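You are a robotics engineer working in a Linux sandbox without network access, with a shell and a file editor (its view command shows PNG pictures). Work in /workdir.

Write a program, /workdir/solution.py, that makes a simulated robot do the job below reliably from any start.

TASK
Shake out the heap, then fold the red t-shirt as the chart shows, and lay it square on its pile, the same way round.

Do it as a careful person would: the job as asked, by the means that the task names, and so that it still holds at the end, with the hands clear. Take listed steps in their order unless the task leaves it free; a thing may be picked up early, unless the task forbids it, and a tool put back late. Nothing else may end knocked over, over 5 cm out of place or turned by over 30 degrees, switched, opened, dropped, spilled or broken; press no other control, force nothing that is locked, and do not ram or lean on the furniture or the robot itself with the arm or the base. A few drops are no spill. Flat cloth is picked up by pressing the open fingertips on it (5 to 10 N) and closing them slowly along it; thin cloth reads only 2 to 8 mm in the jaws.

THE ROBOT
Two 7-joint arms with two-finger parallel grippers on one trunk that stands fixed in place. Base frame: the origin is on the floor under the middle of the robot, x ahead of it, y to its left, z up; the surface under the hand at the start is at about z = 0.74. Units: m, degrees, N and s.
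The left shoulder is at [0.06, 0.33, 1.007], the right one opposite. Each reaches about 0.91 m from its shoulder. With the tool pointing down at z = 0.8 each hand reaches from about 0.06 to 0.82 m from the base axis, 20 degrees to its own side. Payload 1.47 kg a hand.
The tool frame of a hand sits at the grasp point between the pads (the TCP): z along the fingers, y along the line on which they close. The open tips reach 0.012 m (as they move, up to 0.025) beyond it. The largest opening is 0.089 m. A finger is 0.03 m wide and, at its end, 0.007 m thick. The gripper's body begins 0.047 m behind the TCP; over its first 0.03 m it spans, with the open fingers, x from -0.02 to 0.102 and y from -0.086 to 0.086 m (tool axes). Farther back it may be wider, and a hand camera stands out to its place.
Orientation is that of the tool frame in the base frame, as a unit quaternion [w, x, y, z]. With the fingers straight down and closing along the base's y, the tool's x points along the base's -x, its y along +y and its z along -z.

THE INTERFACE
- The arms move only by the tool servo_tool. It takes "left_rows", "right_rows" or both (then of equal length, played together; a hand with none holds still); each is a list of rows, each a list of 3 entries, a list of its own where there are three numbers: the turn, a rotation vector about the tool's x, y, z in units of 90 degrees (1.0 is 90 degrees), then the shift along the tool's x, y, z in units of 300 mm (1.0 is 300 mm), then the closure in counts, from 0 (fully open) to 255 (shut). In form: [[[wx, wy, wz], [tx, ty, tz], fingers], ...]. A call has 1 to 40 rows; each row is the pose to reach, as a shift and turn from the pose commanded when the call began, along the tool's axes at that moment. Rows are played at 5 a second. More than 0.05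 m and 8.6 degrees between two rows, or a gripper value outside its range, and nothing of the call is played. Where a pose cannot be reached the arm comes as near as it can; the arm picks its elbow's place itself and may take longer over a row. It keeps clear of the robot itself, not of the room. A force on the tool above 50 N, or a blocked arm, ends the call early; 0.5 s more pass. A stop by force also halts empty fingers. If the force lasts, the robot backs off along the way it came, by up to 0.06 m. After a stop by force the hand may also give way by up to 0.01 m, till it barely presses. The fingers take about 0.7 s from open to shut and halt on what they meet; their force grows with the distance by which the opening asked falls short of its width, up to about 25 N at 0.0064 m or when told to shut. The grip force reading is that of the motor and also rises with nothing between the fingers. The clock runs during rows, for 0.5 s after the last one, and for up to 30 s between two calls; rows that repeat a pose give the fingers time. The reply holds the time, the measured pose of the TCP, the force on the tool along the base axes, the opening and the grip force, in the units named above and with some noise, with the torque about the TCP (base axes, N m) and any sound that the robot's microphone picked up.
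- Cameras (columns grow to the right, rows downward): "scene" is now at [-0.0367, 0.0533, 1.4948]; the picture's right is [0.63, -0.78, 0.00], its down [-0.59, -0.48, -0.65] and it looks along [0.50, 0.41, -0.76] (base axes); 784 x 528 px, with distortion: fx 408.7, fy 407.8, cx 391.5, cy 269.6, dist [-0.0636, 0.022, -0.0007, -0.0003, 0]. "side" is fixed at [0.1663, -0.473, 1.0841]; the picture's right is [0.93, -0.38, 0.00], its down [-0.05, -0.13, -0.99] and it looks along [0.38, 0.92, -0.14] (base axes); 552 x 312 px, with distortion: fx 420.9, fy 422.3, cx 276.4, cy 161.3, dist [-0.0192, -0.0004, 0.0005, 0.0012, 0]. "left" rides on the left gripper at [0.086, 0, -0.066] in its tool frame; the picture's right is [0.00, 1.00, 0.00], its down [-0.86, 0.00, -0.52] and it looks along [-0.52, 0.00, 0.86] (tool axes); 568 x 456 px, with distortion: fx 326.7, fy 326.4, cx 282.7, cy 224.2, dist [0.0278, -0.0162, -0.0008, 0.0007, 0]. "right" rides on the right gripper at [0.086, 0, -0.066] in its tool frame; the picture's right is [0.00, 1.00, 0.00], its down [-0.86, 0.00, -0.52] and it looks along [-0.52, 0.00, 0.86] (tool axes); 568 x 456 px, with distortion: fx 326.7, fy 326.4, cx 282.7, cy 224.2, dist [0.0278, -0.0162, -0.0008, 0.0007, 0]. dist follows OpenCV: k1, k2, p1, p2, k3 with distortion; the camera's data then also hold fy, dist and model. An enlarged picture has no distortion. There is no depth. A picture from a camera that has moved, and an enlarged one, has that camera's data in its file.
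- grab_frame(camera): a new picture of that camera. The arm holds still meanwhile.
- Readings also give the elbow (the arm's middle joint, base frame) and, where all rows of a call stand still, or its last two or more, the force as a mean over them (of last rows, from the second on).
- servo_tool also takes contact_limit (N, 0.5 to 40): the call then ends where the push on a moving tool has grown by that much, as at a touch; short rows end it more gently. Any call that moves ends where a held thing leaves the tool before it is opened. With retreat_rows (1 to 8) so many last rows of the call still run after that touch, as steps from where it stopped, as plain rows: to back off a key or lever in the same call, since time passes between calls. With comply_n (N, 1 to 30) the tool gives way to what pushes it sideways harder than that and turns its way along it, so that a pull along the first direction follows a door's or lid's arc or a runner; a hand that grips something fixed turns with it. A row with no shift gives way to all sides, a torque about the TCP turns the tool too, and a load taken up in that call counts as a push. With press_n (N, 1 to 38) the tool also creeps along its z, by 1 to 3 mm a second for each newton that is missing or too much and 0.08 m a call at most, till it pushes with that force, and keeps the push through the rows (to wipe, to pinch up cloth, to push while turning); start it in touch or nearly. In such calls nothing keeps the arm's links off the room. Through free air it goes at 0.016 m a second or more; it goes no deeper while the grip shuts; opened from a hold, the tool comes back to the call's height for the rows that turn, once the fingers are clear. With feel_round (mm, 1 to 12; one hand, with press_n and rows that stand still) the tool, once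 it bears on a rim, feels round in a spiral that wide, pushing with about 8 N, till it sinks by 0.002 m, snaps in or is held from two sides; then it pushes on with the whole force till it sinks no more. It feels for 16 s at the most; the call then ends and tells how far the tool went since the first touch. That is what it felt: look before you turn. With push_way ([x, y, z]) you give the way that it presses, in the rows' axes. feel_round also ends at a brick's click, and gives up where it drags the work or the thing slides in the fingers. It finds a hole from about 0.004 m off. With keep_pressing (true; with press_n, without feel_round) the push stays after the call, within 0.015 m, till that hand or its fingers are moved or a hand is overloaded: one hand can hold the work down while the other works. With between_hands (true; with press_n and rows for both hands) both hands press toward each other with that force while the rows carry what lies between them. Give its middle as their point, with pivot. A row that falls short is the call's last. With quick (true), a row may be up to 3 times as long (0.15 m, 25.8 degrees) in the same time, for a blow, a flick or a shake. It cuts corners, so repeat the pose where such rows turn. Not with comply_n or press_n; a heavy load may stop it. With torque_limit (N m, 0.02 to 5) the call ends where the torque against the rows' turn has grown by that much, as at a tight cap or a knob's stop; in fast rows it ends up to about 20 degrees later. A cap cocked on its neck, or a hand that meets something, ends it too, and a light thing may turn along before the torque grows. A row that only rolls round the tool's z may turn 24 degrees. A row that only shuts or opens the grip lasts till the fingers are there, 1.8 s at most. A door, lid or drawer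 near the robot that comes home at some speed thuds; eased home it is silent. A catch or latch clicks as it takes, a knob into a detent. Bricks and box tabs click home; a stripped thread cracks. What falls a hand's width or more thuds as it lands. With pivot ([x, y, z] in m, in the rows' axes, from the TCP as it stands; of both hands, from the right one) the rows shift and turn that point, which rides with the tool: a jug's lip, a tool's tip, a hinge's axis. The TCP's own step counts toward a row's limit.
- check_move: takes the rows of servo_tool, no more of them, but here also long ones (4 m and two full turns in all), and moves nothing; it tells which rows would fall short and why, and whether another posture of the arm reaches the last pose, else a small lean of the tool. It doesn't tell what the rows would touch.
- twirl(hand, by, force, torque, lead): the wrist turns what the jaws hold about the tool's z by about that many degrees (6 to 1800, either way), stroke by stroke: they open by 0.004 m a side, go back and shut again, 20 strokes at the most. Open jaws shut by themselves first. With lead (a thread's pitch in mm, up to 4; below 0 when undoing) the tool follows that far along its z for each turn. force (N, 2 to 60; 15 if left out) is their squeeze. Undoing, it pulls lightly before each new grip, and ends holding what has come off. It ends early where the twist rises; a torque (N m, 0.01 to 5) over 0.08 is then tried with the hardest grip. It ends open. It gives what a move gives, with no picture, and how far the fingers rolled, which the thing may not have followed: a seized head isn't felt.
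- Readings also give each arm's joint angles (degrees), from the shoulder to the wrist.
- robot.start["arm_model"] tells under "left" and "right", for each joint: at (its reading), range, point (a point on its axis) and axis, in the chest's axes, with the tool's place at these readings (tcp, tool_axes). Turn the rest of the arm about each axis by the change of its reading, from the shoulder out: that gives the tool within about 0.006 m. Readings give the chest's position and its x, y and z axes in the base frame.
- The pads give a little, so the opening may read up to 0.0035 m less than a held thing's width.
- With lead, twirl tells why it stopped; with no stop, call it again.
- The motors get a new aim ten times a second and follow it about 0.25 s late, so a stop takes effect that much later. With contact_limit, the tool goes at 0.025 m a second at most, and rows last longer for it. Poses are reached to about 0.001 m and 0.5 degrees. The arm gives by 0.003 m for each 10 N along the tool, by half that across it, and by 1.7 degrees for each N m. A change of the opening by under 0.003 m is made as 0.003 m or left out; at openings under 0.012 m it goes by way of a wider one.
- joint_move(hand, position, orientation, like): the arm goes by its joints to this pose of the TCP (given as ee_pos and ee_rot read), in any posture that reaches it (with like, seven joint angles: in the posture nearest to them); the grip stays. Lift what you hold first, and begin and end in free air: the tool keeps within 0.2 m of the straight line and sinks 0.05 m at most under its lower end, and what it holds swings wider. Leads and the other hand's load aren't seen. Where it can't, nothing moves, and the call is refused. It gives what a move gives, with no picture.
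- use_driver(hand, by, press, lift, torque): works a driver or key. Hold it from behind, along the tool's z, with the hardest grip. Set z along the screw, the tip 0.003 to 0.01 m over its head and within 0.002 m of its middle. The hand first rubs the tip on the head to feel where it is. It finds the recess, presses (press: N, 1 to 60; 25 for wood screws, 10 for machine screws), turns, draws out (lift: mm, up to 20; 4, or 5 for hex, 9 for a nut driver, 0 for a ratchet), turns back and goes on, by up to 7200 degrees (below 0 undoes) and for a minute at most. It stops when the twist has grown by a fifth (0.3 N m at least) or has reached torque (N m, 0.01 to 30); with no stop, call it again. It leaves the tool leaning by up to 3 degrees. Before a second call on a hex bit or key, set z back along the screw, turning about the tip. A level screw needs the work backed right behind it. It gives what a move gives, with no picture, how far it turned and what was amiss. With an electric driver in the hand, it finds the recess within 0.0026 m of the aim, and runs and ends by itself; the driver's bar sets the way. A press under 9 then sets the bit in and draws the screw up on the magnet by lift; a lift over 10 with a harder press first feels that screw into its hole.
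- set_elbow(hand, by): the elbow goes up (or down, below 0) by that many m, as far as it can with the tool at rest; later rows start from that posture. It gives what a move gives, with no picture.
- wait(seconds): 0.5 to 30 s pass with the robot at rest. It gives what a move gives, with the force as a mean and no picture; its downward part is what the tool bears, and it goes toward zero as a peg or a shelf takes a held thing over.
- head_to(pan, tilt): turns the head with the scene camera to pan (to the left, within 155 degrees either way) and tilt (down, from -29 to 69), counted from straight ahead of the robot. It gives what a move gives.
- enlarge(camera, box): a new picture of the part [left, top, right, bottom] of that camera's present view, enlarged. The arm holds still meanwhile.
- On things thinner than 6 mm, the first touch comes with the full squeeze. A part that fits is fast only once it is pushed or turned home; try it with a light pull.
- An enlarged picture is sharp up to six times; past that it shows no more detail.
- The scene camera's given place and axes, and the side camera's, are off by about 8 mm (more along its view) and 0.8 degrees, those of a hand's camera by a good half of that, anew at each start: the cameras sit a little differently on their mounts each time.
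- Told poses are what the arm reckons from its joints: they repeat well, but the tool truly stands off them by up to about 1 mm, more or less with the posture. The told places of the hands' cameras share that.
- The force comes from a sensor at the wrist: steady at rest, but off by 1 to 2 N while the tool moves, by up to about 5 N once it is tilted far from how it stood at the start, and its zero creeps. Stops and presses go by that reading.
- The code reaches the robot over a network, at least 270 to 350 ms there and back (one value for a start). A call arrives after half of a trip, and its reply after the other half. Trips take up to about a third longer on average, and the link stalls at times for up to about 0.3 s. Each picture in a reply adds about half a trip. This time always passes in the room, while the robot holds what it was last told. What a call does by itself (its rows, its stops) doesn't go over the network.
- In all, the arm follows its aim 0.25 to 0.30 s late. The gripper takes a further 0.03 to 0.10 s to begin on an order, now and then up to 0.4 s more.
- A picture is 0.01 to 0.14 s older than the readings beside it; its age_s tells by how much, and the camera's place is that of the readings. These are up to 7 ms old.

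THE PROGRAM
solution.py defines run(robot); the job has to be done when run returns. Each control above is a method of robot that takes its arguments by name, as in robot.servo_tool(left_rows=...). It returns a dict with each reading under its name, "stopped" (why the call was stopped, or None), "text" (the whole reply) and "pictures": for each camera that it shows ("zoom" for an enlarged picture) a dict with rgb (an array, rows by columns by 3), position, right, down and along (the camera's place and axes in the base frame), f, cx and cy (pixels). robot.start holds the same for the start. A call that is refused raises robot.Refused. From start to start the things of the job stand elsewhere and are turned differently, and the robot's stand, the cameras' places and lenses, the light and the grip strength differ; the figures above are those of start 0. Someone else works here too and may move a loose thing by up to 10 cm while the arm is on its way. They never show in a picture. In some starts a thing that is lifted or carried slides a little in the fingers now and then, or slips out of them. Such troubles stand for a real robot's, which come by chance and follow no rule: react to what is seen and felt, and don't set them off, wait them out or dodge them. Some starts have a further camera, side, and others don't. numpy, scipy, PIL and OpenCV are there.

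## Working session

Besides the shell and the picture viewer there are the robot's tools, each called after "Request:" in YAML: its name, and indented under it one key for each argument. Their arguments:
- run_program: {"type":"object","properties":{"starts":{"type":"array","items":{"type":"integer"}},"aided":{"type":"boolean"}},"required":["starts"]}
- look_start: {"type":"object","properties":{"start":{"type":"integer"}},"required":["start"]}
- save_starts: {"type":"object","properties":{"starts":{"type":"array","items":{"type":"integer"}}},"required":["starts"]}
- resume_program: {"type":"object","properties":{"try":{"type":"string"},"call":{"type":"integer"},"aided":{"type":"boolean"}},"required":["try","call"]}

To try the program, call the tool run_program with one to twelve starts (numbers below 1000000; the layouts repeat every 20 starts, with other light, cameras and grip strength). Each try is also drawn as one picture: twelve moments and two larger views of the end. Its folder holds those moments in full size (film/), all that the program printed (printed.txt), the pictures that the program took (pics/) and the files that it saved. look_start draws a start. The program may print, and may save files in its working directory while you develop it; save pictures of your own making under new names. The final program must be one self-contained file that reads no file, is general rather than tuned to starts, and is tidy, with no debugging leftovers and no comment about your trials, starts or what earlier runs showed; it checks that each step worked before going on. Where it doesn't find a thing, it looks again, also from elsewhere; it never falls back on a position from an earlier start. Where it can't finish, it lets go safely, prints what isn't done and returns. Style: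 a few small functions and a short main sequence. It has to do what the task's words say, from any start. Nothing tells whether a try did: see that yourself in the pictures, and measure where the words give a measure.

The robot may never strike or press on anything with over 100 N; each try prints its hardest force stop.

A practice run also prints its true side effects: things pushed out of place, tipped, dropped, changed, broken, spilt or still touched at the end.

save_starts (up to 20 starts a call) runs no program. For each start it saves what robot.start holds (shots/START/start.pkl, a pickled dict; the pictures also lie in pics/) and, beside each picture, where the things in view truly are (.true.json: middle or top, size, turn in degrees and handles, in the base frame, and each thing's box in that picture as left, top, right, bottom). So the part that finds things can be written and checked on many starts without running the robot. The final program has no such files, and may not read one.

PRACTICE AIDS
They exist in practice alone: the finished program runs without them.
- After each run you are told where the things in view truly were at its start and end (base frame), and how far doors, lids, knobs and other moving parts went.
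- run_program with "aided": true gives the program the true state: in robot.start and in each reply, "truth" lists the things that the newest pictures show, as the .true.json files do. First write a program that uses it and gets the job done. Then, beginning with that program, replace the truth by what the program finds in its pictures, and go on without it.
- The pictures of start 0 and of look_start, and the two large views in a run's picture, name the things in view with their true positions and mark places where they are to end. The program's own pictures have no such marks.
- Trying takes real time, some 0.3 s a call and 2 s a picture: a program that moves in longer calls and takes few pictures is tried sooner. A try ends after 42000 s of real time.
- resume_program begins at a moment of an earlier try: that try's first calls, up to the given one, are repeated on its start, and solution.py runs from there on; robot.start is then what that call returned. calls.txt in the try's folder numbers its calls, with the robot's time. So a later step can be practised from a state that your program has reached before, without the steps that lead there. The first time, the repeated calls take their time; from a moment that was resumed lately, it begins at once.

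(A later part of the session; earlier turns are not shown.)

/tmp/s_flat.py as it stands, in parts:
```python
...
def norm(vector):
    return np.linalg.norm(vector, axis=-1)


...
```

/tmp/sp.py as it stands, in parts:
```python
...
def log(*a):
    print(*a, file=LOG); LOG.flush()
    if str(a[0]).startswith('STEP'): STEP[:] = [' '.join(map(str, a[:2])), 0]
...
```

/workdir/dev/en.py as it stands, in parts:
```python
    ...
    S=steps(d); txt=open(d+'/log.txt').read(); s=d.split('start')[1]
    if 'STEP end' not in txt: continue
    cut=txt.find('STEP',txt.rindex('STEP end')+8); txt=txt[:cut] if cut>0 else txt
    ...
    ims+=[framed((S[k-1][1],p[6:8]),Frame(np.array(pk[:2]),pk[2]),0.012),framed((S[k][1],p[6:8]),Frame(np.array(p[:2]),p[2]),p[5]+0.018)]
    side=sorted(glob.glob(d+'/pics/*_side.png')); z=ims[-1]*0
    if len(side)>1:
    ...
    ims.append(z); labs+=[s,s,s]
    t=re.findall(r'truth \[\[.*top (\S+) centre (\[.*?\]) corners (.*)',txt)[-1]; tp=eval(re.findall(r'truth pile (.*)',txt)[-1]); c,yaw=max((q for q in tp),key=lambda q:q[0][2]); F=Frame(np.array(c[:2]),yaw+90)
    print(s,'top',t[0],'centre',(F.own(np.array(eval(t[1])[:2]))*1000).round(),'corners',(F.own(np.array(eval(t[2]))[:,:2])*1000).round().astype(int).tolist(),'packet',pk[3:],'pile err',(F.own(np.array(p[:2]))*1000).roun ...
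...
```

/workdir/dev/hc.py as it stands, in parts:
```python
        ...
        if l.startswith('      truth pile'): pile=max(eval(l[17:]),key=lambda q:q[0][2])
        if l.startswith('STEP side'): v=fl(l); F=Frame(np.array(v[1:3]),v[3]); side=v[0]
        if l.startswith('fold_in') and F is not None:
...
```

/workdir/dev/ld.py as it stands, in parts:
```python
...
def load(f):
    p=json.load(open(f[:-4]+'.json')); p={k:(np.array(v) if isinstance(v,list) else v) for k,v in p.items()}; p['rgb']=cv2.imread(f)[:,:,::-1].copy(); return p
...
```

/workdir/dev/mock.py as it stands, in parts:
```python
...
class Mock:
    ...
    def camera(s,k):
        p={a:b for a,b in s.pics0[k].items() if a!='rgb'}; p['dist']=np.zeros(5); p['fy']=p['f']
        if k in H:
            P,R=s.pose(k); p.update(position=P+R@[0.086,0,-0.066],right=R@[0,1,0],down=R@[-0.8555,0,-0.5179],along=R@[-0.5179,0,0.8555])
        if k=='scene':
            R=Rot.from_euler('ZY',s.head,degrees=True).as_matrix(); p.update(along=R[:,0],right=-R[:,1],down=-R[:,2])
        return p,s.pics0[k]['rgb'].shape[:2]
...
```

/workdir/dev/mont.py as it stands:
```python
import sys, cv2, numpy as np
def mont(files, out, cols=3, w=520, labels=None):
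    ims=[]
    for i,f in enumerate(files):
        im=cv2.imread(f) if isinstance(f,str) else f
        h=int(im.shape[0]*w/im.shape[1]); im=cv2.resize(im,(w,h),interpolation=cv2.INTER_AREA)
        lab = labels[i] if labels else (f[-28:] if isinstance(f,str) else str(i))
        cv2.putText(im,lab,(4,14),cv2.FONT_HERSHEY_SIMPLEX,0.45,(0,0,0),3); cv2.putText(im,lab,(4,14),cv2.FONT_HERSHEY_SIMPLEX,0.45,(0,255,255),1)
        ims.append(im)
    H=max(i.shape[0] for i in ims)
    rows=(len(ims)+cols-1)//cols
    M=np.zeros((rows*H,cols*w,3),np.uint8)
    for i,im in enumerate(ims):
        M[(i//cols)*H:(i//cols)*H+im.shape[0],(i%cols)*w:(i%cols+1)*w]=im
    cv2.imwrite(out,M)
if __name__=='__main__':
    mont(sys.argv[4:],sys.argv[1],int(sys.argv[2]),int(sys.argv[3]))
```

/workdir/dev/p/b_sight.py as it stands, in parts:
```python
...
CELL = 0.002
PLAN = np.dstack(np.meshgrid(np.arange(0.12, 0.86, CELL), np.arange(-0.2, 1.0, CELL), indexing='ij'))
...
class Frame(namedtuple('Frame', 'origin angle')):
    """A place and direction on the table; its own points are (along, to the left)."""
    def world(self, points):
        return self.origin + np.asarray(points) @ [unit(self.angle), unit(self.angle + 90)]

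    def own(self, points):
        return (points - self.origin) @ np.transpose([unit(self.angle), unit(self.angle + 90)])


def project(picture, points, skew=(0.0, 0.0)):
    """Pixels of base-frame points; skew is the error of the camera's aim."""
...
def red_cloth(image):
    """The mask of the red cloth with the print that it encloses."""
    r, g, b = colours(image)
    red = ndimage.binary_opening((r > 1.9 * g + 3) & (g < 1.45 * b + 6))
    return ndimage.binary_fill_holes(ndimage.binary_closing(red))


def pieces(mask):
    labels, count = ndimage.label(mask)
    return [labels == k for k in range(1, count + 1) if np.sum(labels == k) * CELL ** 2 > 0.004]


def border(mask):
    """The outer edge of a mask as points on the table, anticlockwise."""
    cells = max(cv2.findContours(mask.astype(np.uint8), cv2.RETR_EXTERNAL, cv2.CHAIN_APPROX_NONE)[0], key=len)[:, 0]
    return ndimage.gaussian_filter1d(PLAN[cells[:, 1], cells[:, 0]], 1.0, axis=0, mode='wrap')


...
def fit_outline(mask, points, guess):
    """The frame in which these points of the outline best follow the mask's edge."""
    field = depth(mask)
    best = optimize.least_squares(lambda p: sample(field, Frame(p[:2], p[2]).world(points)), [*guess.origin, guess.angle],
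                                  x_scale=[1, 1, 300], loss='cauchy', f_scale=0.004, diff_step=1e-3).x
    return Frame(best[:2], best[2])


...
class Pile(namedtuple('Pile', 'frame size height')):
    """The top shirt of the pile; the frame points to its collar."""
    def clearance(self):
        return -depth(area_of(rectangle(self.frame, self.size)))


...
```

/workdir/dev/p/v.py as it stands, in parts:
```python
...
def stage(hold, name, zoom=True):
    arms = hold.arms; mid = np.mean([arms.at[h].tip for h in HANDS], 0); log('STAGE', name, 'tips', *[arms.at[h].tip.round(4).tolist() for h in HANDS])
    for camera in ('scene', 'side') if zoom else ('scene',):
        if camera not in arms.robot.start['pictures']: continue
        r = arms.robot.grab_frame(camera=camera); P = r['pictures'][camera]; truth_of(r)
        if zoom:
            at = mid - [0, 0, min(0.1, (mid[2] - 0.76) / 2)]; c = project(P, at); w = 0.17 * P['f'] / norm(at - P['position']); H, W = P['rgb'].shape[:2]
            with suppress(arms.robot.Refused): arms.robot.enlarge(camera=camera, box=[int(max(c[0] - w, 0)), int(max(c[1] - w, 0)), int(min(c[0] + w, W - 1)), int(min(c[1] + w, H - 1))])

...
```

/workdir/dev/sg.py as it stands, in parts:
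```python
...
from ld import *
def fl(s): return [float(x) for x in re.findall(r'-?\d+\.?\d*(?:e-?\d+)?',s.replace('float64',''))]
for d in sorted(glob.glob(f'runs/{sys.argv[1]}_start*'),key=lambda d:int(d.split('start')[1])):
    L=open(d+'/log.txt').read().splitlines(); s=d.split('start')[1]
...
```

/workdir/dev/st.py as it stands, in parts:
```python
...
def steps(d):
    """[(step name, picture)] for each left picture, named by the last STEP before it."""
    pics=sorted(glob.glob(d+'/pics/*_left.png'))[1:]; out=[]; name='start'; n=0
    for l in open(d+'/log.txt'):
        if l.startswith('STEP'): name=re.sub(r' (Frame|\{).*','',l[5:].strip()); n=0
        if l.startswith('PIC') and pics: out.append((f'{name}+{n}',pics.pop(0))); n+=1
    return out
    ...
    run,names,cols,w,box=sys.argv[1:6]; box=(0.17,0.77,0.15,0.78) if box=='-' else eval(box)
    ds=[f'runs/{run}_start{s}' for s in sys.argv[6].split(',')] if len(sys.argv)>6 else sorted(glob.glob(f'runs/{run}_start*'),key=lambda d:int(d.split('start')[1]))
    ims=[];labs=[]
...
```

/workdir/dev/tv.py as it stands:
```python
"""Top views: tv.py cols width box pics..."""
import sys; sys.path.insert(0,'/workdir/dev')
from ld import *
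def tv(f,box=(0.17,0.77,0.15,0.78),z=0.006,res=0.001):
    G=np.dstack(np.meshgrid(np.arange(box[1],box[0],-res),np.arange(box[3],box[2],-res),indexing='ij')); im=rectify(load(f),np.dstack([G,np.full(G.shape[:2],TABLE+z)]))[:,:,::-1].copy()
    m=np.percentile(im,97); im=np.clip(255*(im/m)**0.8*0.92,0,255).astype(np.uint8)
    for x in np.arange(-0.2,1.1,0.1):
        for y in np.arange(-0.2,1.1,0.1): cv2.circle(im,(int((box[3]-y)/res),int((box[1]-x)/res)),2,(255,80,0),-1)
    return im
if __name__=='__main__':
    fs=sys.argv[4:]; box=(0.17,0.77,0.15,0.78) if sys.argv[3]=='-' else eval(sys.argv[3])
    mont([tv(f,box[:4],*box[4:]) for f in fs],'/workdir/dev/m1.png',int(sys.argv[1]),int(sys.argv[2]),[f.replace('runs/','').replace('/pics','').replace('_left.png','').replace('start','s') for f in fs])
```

View /workdir/dev/m1.png

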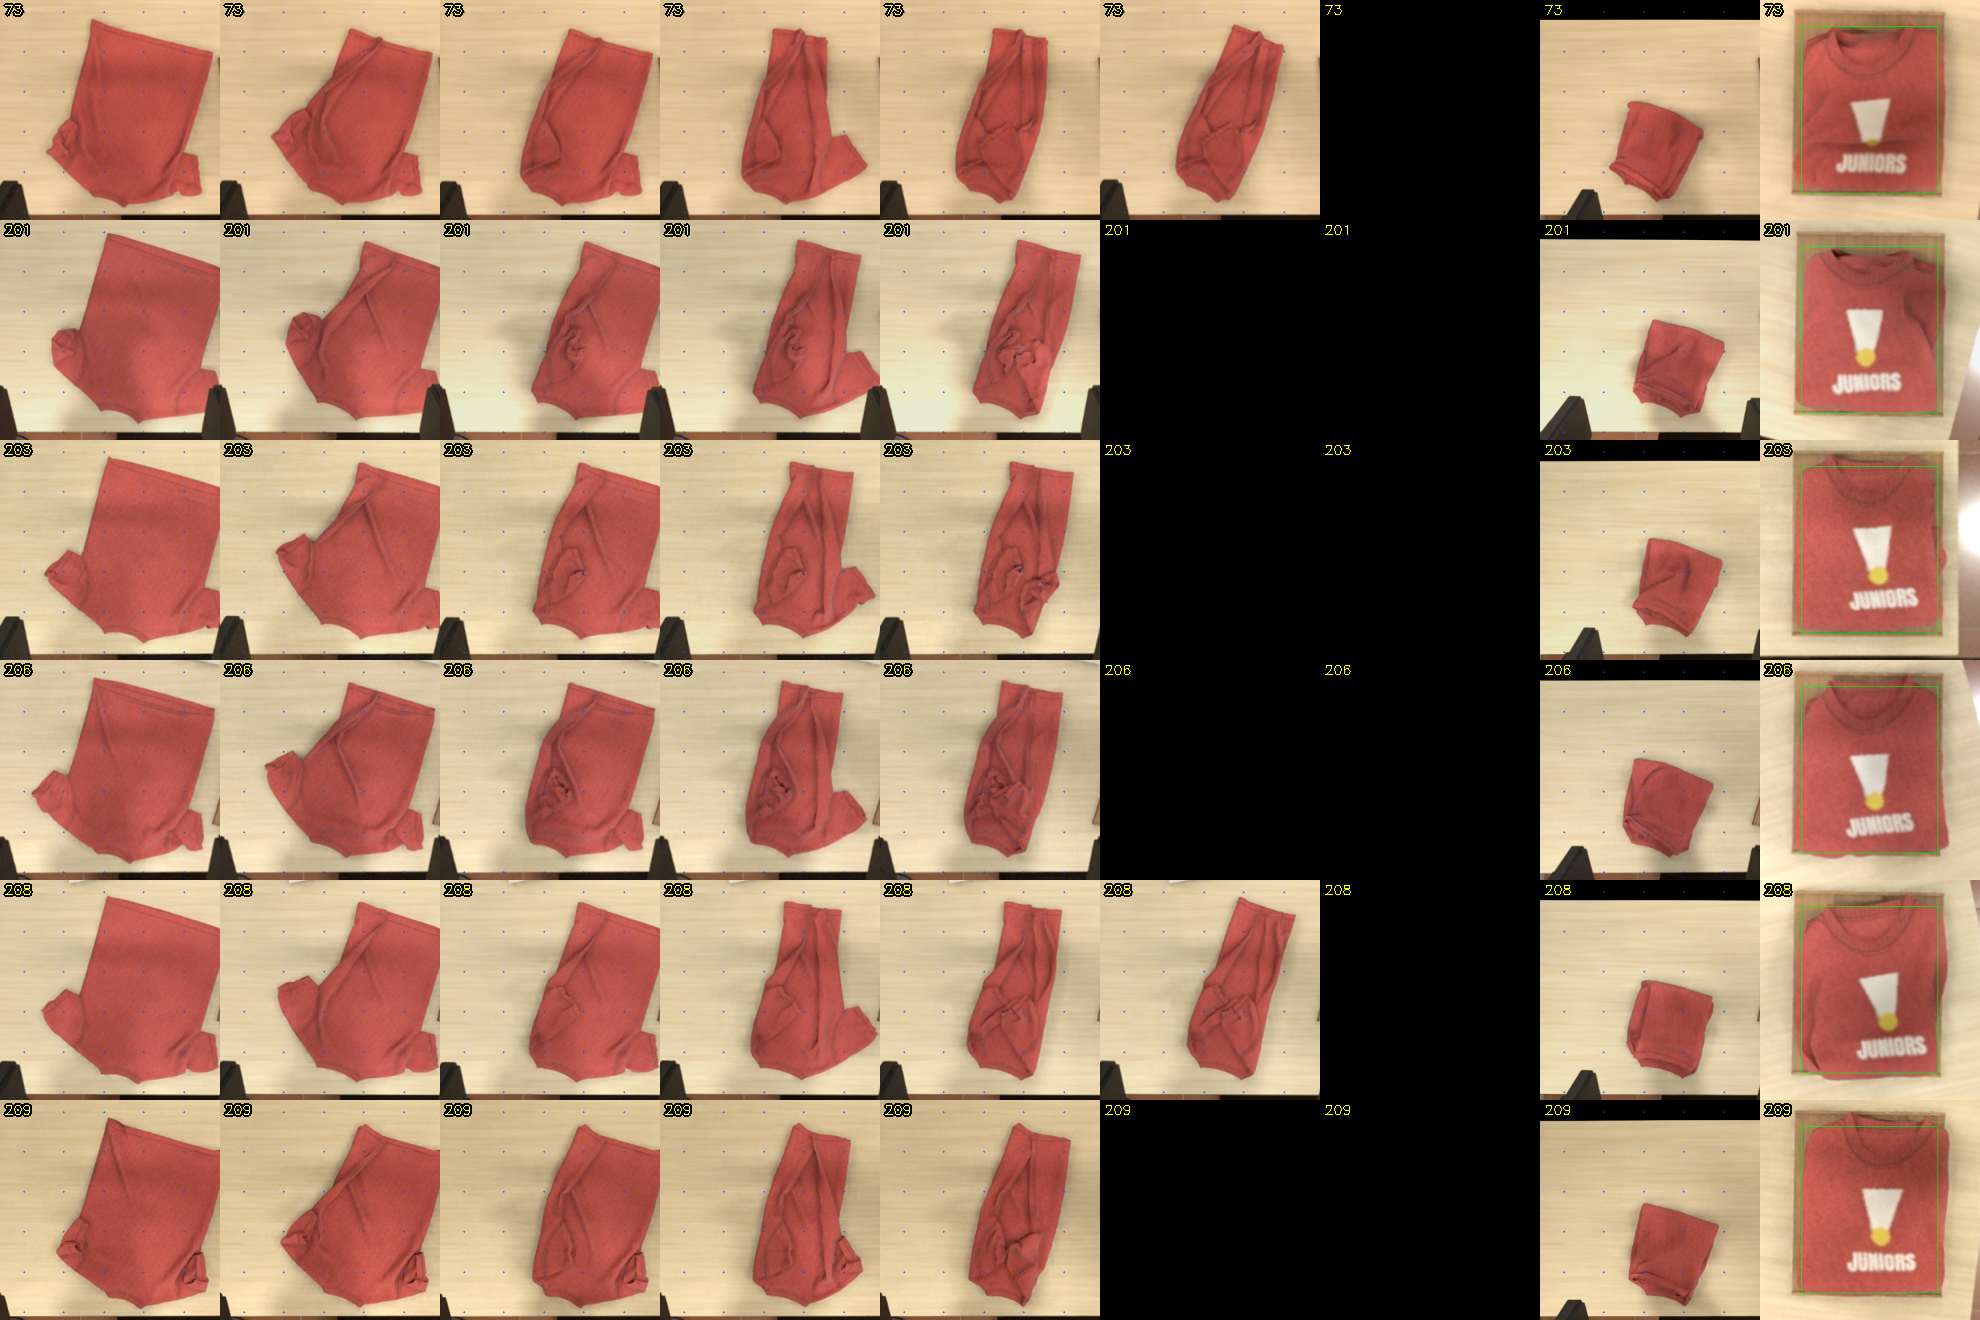

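View /workdir/dev/m2.png

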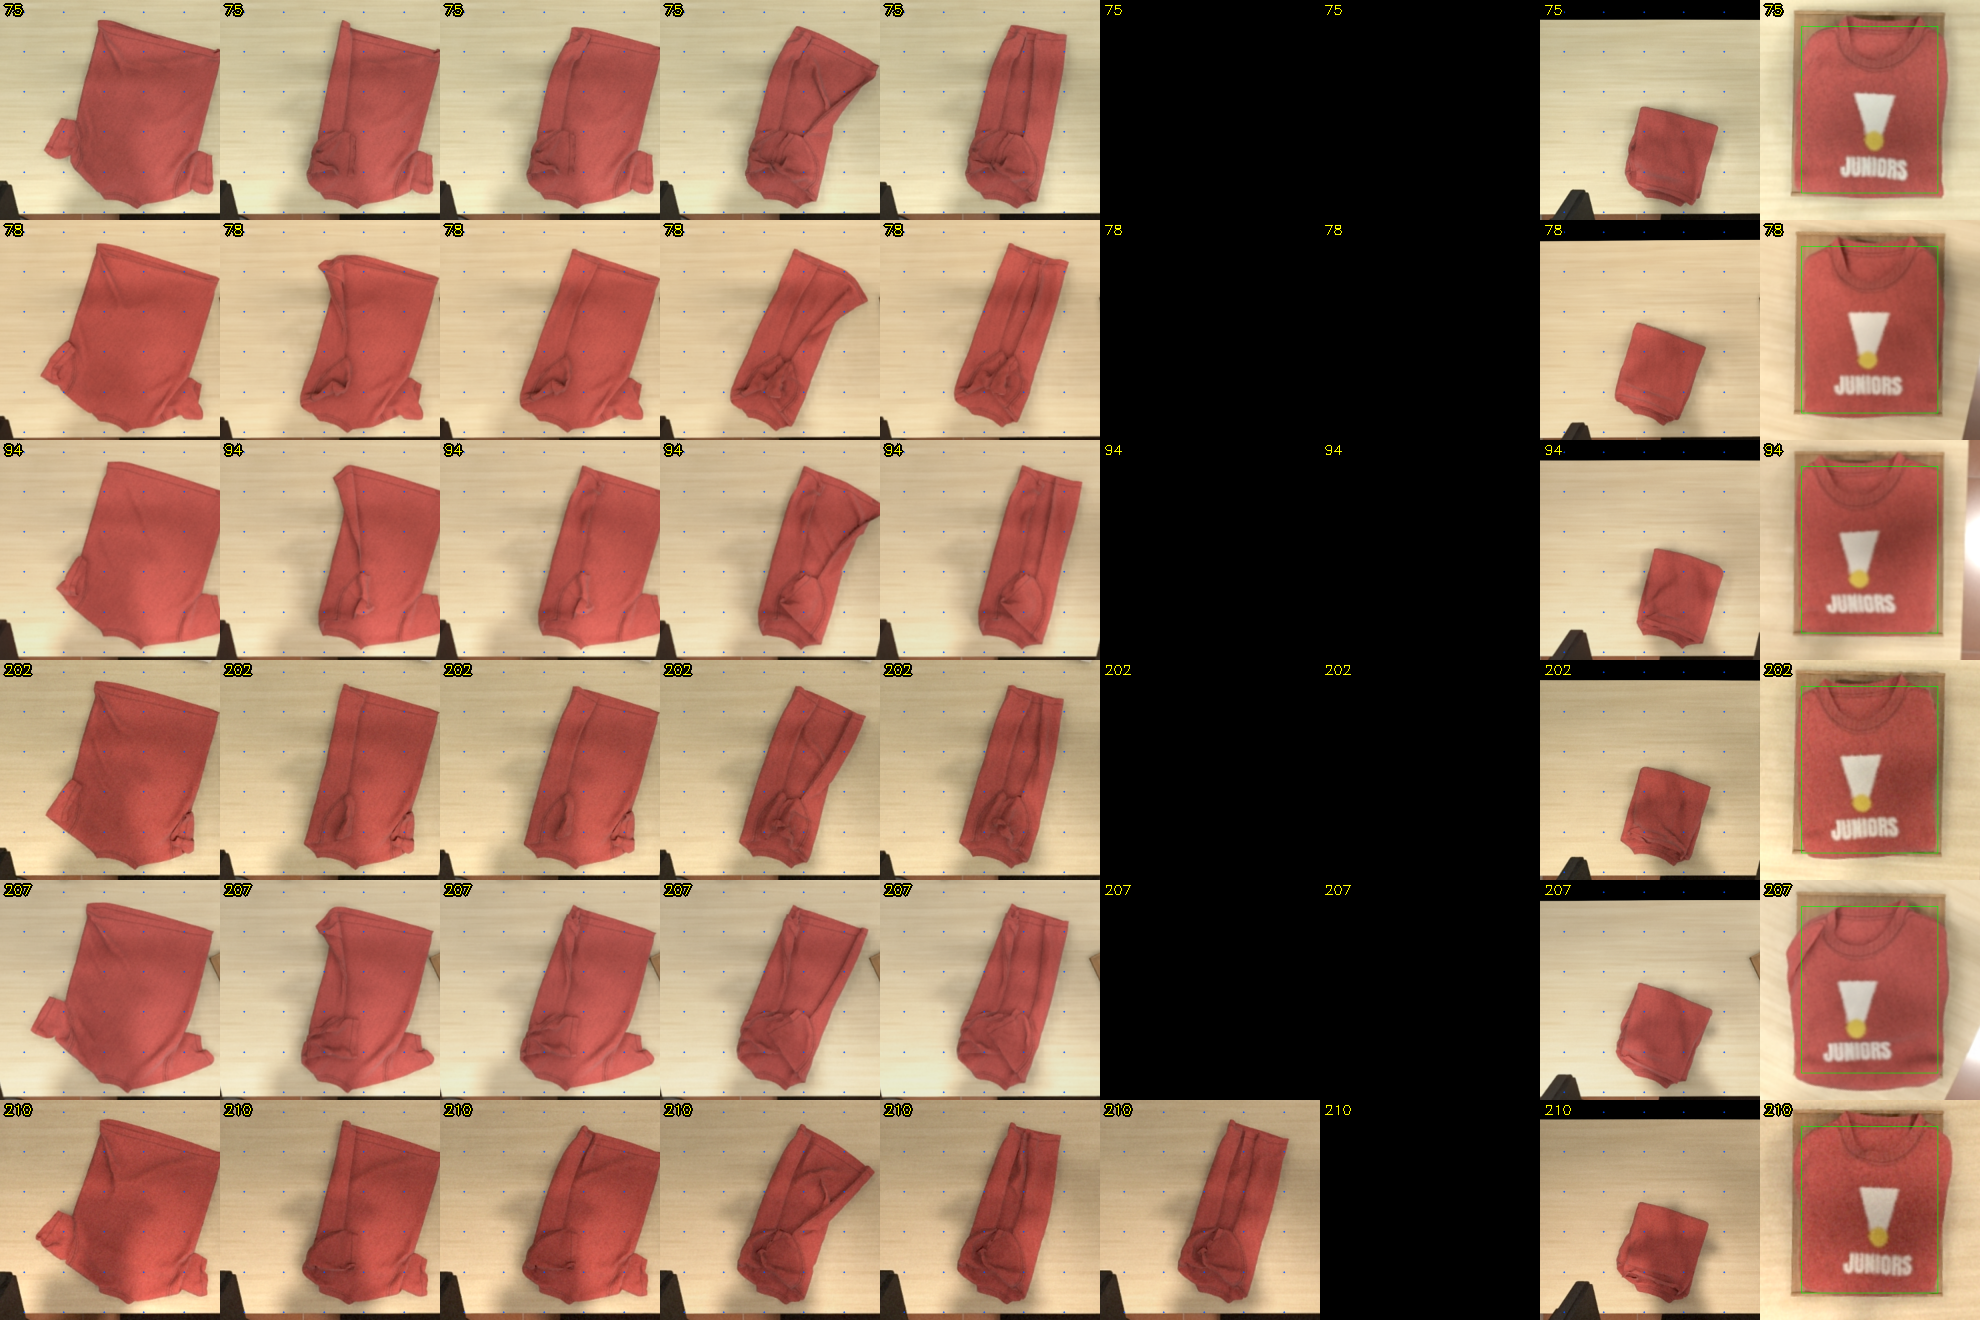

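```bash
cd /workdir; cat > dev/cw.py <<'EOF'
"""cw.py: each cuff fold: the sleeve's outline before, and the fold's width after."""
import sys,re,pickle; sys.path.insert(0,'/workdir/dev')
from st import *
def fl(s): return [float(x) for x in re.findall(r'-?\d+\.?\d*(?:e-?\d+)?',s.replace('float64',''))]
SS=np.arange(0.02,0.24,0.02); out=[]
def prof(m,F,side):
    o=F.own(PLAN[m]); return np.array([(o[np.abs(o[:,0]-s)<0.003,1]*side).max(initial=0) for s in SS])
for run in ('013','015','016','017','018','022'):
  for d in sorted(glob.glob(f'runs/{run}_start*')):
    L=open(d+'/log.txt').read().splitlines()
    if any("'corner_first': 1" in l for l in L) or any("'shift': -0.008" in l for l in L): continue
    pics=sorted(glob.glob(d+'/pics/*_left.png'))[1:]; n=0; todo=None
    for l in L:
        if l.startswith('pile'): p=fl(l); P=Pile(Frame(np.array(p[:2]),p[2]),np.array(p[3:5]),p[5]); skew=p[6:8]
        if l.startswith('STEP side'): v=fl(l); side=int(v[0]); F=Frame(np.array(v[1:3]),v[3]); first=True
        if l.startswith('fold_in') and first:
            first=False; v=fl(l)
            if v[0]<0.15: todo=(n-1,v)
        if l.startswith('  depth') and todo: dep=fl(l)[0]
        if l.startswith('PIC'):
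            if todo and n<len(pics):
                ms=[]; ims=[]
                for k in (todo[0],n):
                    im=top(load(pics[k]),0.005,skew); ms.append(max(pieces(red_cloth(im)&(P.clearance()>0.03)),key=np.sum)); ims.append(im)
                v=todo[1]; line=abs(v[1]+v[3]-side*0.02)/2
                o=F.own(border(ms[0]))[::3]; F2=fit_outline(ms[1],o[o[:,1]*side<0.05],F)
                G=np.dstack(np.meshgrid(np.arange(0.26,-0.02,-0.002),side*np.arange(0.26,0.0,-0.002),indexing='ij')); cut=[cv2.remap(im,((f.world(G)-PLAN[0,0])/CELL)[...,::-1].astype(np.float32),None,1)[...,::-1] for im,f in zip(ims,(F,F2))]
                out.append(dict(name=d[5:].replace('_start',' '),side=side,cuff=abs(v[1]),line=line,before=prof(ms[0],F,side),after=prof(ms[1],F2,side),cut=cut))
            todo=None; n+=1
pickle.dump(out,open('/tmp/cw.pkl','wb')); print(len(out))
EOF
time python3 dev/cw.py; python3 - <<'EOF'
import pickle,numpy as np,sys; sys.path.insert(0,'/workdir/dev')
from mont import mont
np.set_printoptions(linewidth=200,suppress=True,precision=1)
D=pickle.load(open('/tmp/cw.pkl','rb'))
E=np.array([d['after']-d['line'] for d in D])*1000; S=np.array([d['side'] for d in D])
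for s in (1,-1): print(s,'mean',E[S==s].mean(0),'sd',E[S==s].std(0))
e=E[:,2:7].mean(1); o=np.argsort(-e)
pick=list(o[:18])+list(o[len(o)//2-4:len(o)//2+5])+list(o[-9:])
mont([np.hstack(D[i]['cut']) for i in pick],'/workdir/dev/m1.png',6,320,[f"{D[i]['name']} {'LR'[D[i]['side']<0]} c{D[i]['cuff']*1000:.0f} e{e[i]:.0f}" for i in pick])
EOF
```

```text
126
1 mean [-6.7  0.4  1.2  1.8  1.2  0.8  0.2  0.4  1.3  2.3  3.4] sd [10.1  9.9  9.3  9.2  9.1  8.8  8.3  7.8  7.5  7.6  7.6]
-1 mean [-1.   3.4  4.2  4.2  4.4  4.4  4.4  4.2  4.2  4.2  5.3] sd [ 6.4  8.9 11.5 10.9 10.6 10.6 10.7 11.3 11.1 11.2 11. ]
real	0m20.244s
user	0m18.317s
sys	0m1.706s
```

View /workdir/dev/m1.png

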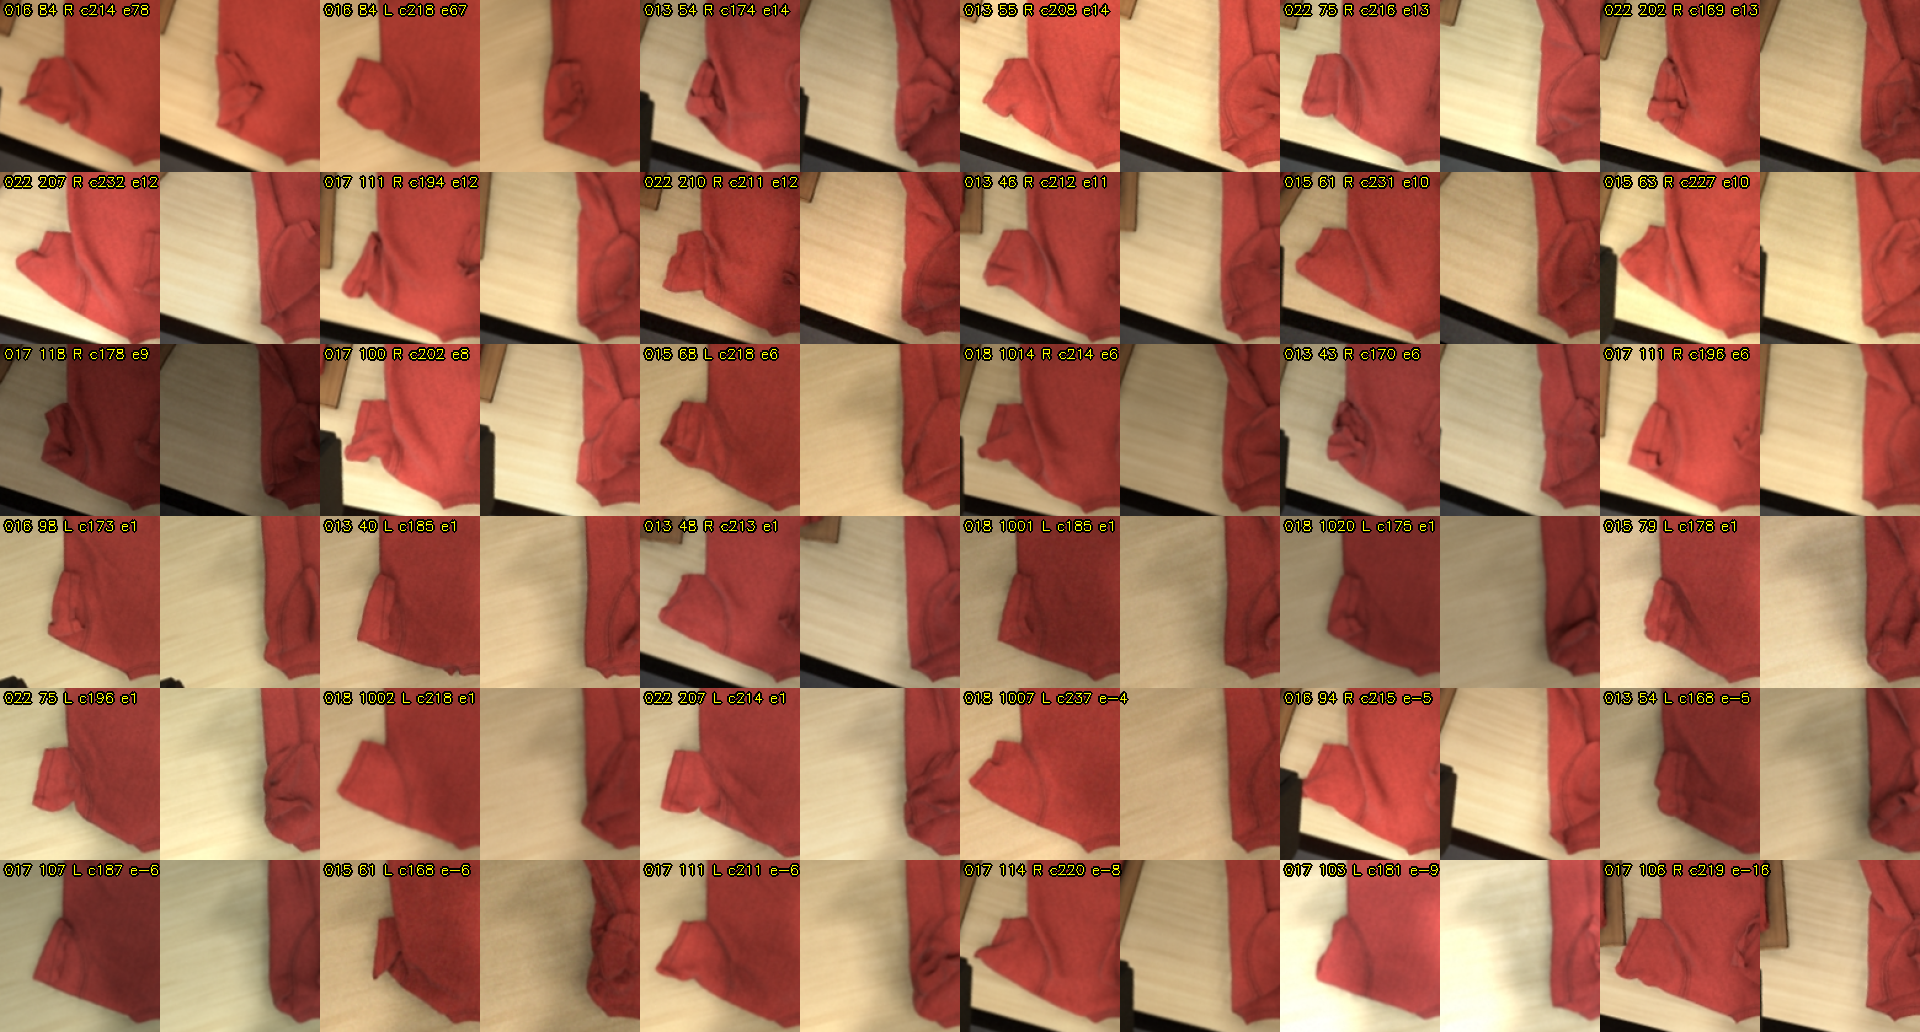

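```bash
cd /workdir; for r in 008 009 010 011 012 013; do echo "== $r: $(grep -l -i variant runs/${r}_start*/log.txt | wc -l) logs with variant"; done; head -3 runs/011_start*/log.txt | cut -c1-330 | head -24; grep -n "variant" runs/012_start20/solution.py runs/011_start*0/solution.py | cut -c1-200; grep -n -B2 -A12 "def lay_by_hem" runs/011_start*0/solution.py | cut -c1-220
```

```text
== 008: 0 logs with variant
== 009: 0 logs with variant
== 010: 0 logs with variant
== 011: 0 logs with variant
== 012: 0 logs with variant
== 013: 12 logs with variant
==> runs/011_start0/log.txt <==
{'cuff': (0.035, 0.036, 0.004, 0), 'hem': (0.03, 0.02, 0.002, 8), 'widest': 0.275, 'cross_sweep': 0.03, 'drag': 0.01, 'turning': 1, 'cuff_at': 0.118, 'sleeve': (0.03, 0.02, 0.002, 8), 'sleeve_drop': (0.004, 0.009, 0.025), 'arc': 0.5, 'shift': 0.0, 'corner': (0.03, 0.02, 0.002, 8), 'corner_drop': (0.0, 0.009, 0.02), 'inset': 0.02
  jump right 3.6 [ 18. -24.  -0. 121.  -0.  82.  -2.]
  jump left 7.4 [ -5. -33.  18. 103.   5.  84.  13.]

==> runs/011_start1/log.txt <==
{'cuff': (0.035, 0.036, 0.004, 0), 'hem': (0.03, 0.02, 0.002, 8), 'widest': 0.285, 'cross_sweep': 0.03, 'drag': 0.01, 'turning': 0, 'cuff_at': 0.118, 'sleeve': (0.03, 0.02, 0.002, 8), 'sleeve_drop': (0.004, 0.009, 0.025), 'arc': 0.5, 'shift': 0.0, 'corner': (0.03, 0.02, 0.002, 8), 'corner_drop': (0.0, 0.009, 0.02), 'inset': 0.02
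  jump right 3.6 [ 18. -24.  -0. 121.  -0.  82.  -2.]
  jump left 7.5 [ -4. -33.  18. 103.   4.  84.  14.]

==> runs/011_start11/log.txt <==
{'cuff': (0.04, 0.034, 0.003, 6), 'hem': (0.03, 0.02, 0.002, 8), 'widest': 0.275, 'cross_sweep': 0.03, 'drag': 0.045, 'turning': 0, 'cuff_at': 0.105, 'sleeve': (0.036, 0.026, 0.002, 8), 'sleeve_drop': (0.004, 0.009, 0.025), 'arc': 0.5, 'shift': 0.0, 'corner': (0.03, 0.02, 0.002, 8), 'corner_drop': (0.0, 0.009, 0.02), 'inset': 0.
  jump right 3.5 [ 17. -24.   1. 121.   0.  82.  -2.]
  jump left 7.1 [ -4. -33.  18. 104.   4.  84.  13.]

==> runs/011_start13/log.txt <==
{'cuff': (0.035, 0.036, 0.004, 0), 'hem': (0.03, 0.02, 0.002, 8), 'widest': 0.26, 'cross_sweep': 0.03, 'drag': 0.01, 'turning': 1, 'cuff_at': 0.118, 'sleeve': (0.03, 0.02, 0.002, 8), 'sleeve_drop': (0.012, 0.009, 0.0), 'arc': 0.5, 'shift': 0.0, 'corner': (0.03, 0.02, 0.002, 8), 'corner_drop': (0.0, 0.009, 0.02), 'inset': 0.022, 
  jump right 3.7 [ 18. -24.  -0. 121.  -0.  82.  -2.]
  jump left 7.3 [ -5. -33.  18. 104.   4.  84.  14.]

==> runs/011_start14/log.txt <==
{'cuff': (0.035, 0.036, 0.004, 0), 'hem': (0.03, 0.02, 0.002, 8), 'widest': 0.26, 'cross_sweep': 0.03, 'drag': -0.02, 'turning': 1, 'cuff_at': 0.118, 'sleeve': (0.03, 0.02, 0.002, 8), 'sleeve_drop': (0.008, 0.007, 0.015), 'arc': 0.7, 'shift': 0.0, 'corner': (0.03, 0.02, 0.002, 8), 'corner_drop': (0.0, 0.009, 0.02), 'inset': 0.01
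  jump right 3.5 [ 17. -23.   0. 121.   0.  83.  -2.]
  jump left 7.1 [ -5. -33.  18. 104.   5.  84.  13.]
runs/012_start20/solution.py:801:    V.update(variant(layout(robot))); log(V)  # DEV
runs/012_start20/solution.py:861:def variant(k):
runs/011_start0/solution.py:690:    V.update(variant(layout(robot))); log(V)  # DEV
runs/011_start0/solution.py:740:def variant(k):
```

```bash
cd /workdir; ls runs/022_start202/pics | tr '\n' ' ' | sed 's/[0-9]*_[a-z]*.json //g'; python3 - <<'EOF'
import sys,glob; sys.path.insert(0,'/workdir/dev')
from mont import mont
fs=[]
for s in (78,207,202):
    z=sorted(glob.glob(f'/workdir/runs/022_start{s}/pics/*_zoom.png')); fs+=z[:6]
mont(fs,'/workdir/dev/m2.png',6,320)
EOF
```

```text
000_left.png 000_right.png 000_scene.png 000_side.png 006_left.png 009_left.png 011_left.png 014_left.png 035_left.png 051_left.png 063_left.png 074_left.png 086_left.png 097_left.png 108_left.png 110_left.png 113_left.png 115_left.png 123_scene.png 125_scene.png 126_zoom.png 127_side.png 128_zoom.png 130_scene.png 131_zoom.png 132_side.png 133_zoom.png 135_scene.png 137_scene.png 138_zoom.png 139_side.png 140_zoom.png 142_scene.png 143_zoom.png 144_side.png 145_zoom.png 147_scene.png 148_zoom.png 149_side.png 150_zoom.png 158_scene.png 161_left.png 162_scene.png 163_side.png 165_left.png 167_left.png 
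```

View /workdir/dev/m2.png

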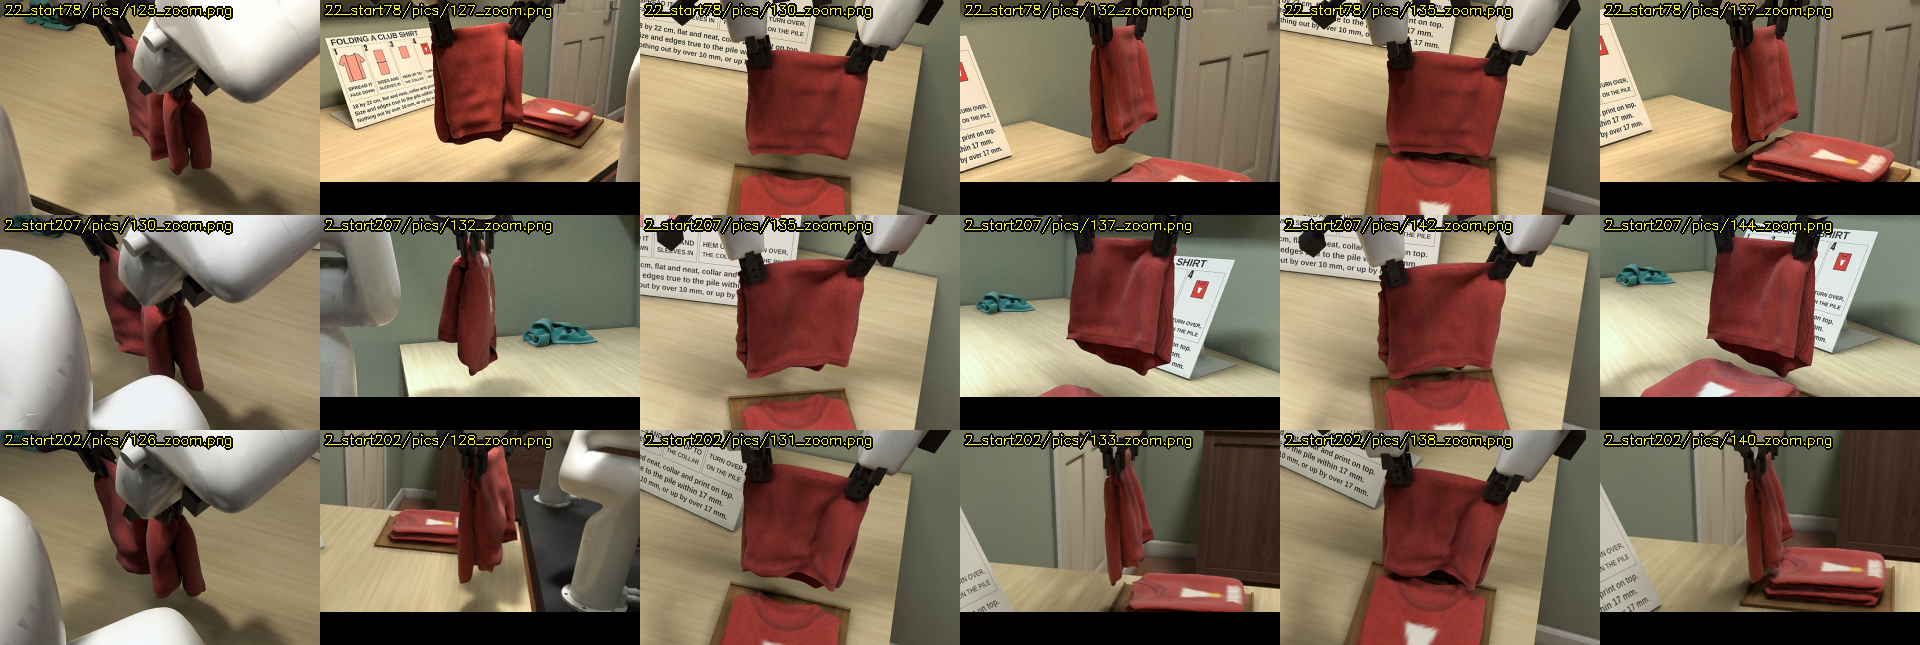

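```bash
cd /workdir; cat > dev/sd.py <<'EOF'
"""sd.py run out: the end from the side camera and the scene camera."""
import sys,re; sys.path.insert(0,'/workdir/dev')
from en import *
ims=[];labs=[]
for d in sorted(glob.glob(f'runs/{sys.argv[1]}_start*'),key=lambda d:int(d.split('start')[1])):
    txt=open(d+'/log.txt').read()
    if 'STEP end' not in txt: continue
    p=fl(re.findall(r'^pile.*',txt[:txt.index('STEP end')],re.M)[-1]); t=re.search(r'truth \[\[.*top (\S+)',txt[txt.index('STEP end'):])
    side=sorted(glob.glob(d+'/pics/*_side.png'))
    if len(side)<2: continue
    P=load(side[-1]); at=np.r_[p[:2],0.79]; c=project(P,at); w=int(0.36*P['f']/norm(at-P['position']))
    im=cv2.resize(cv2.getRectSubPix(np.ascontiguousarray(P['rgb'][:,:,::-1]),(w,w//2),tuple(map(float,c))),(640,320),interpolation=cv2.INTER_CUBIC)
    ims.append(np.clip(255*(im/np.percentile(im,97))**0.75*0.95,0,255).astype(np.uint8)); labs.append(d.split('start')[1]+' top '+t[1])
mont(ims,sys.argv[2],3,640,labs)
EOF
python3 dev/sd.py 022 dev/m1.png
```

```text
(no output)
```

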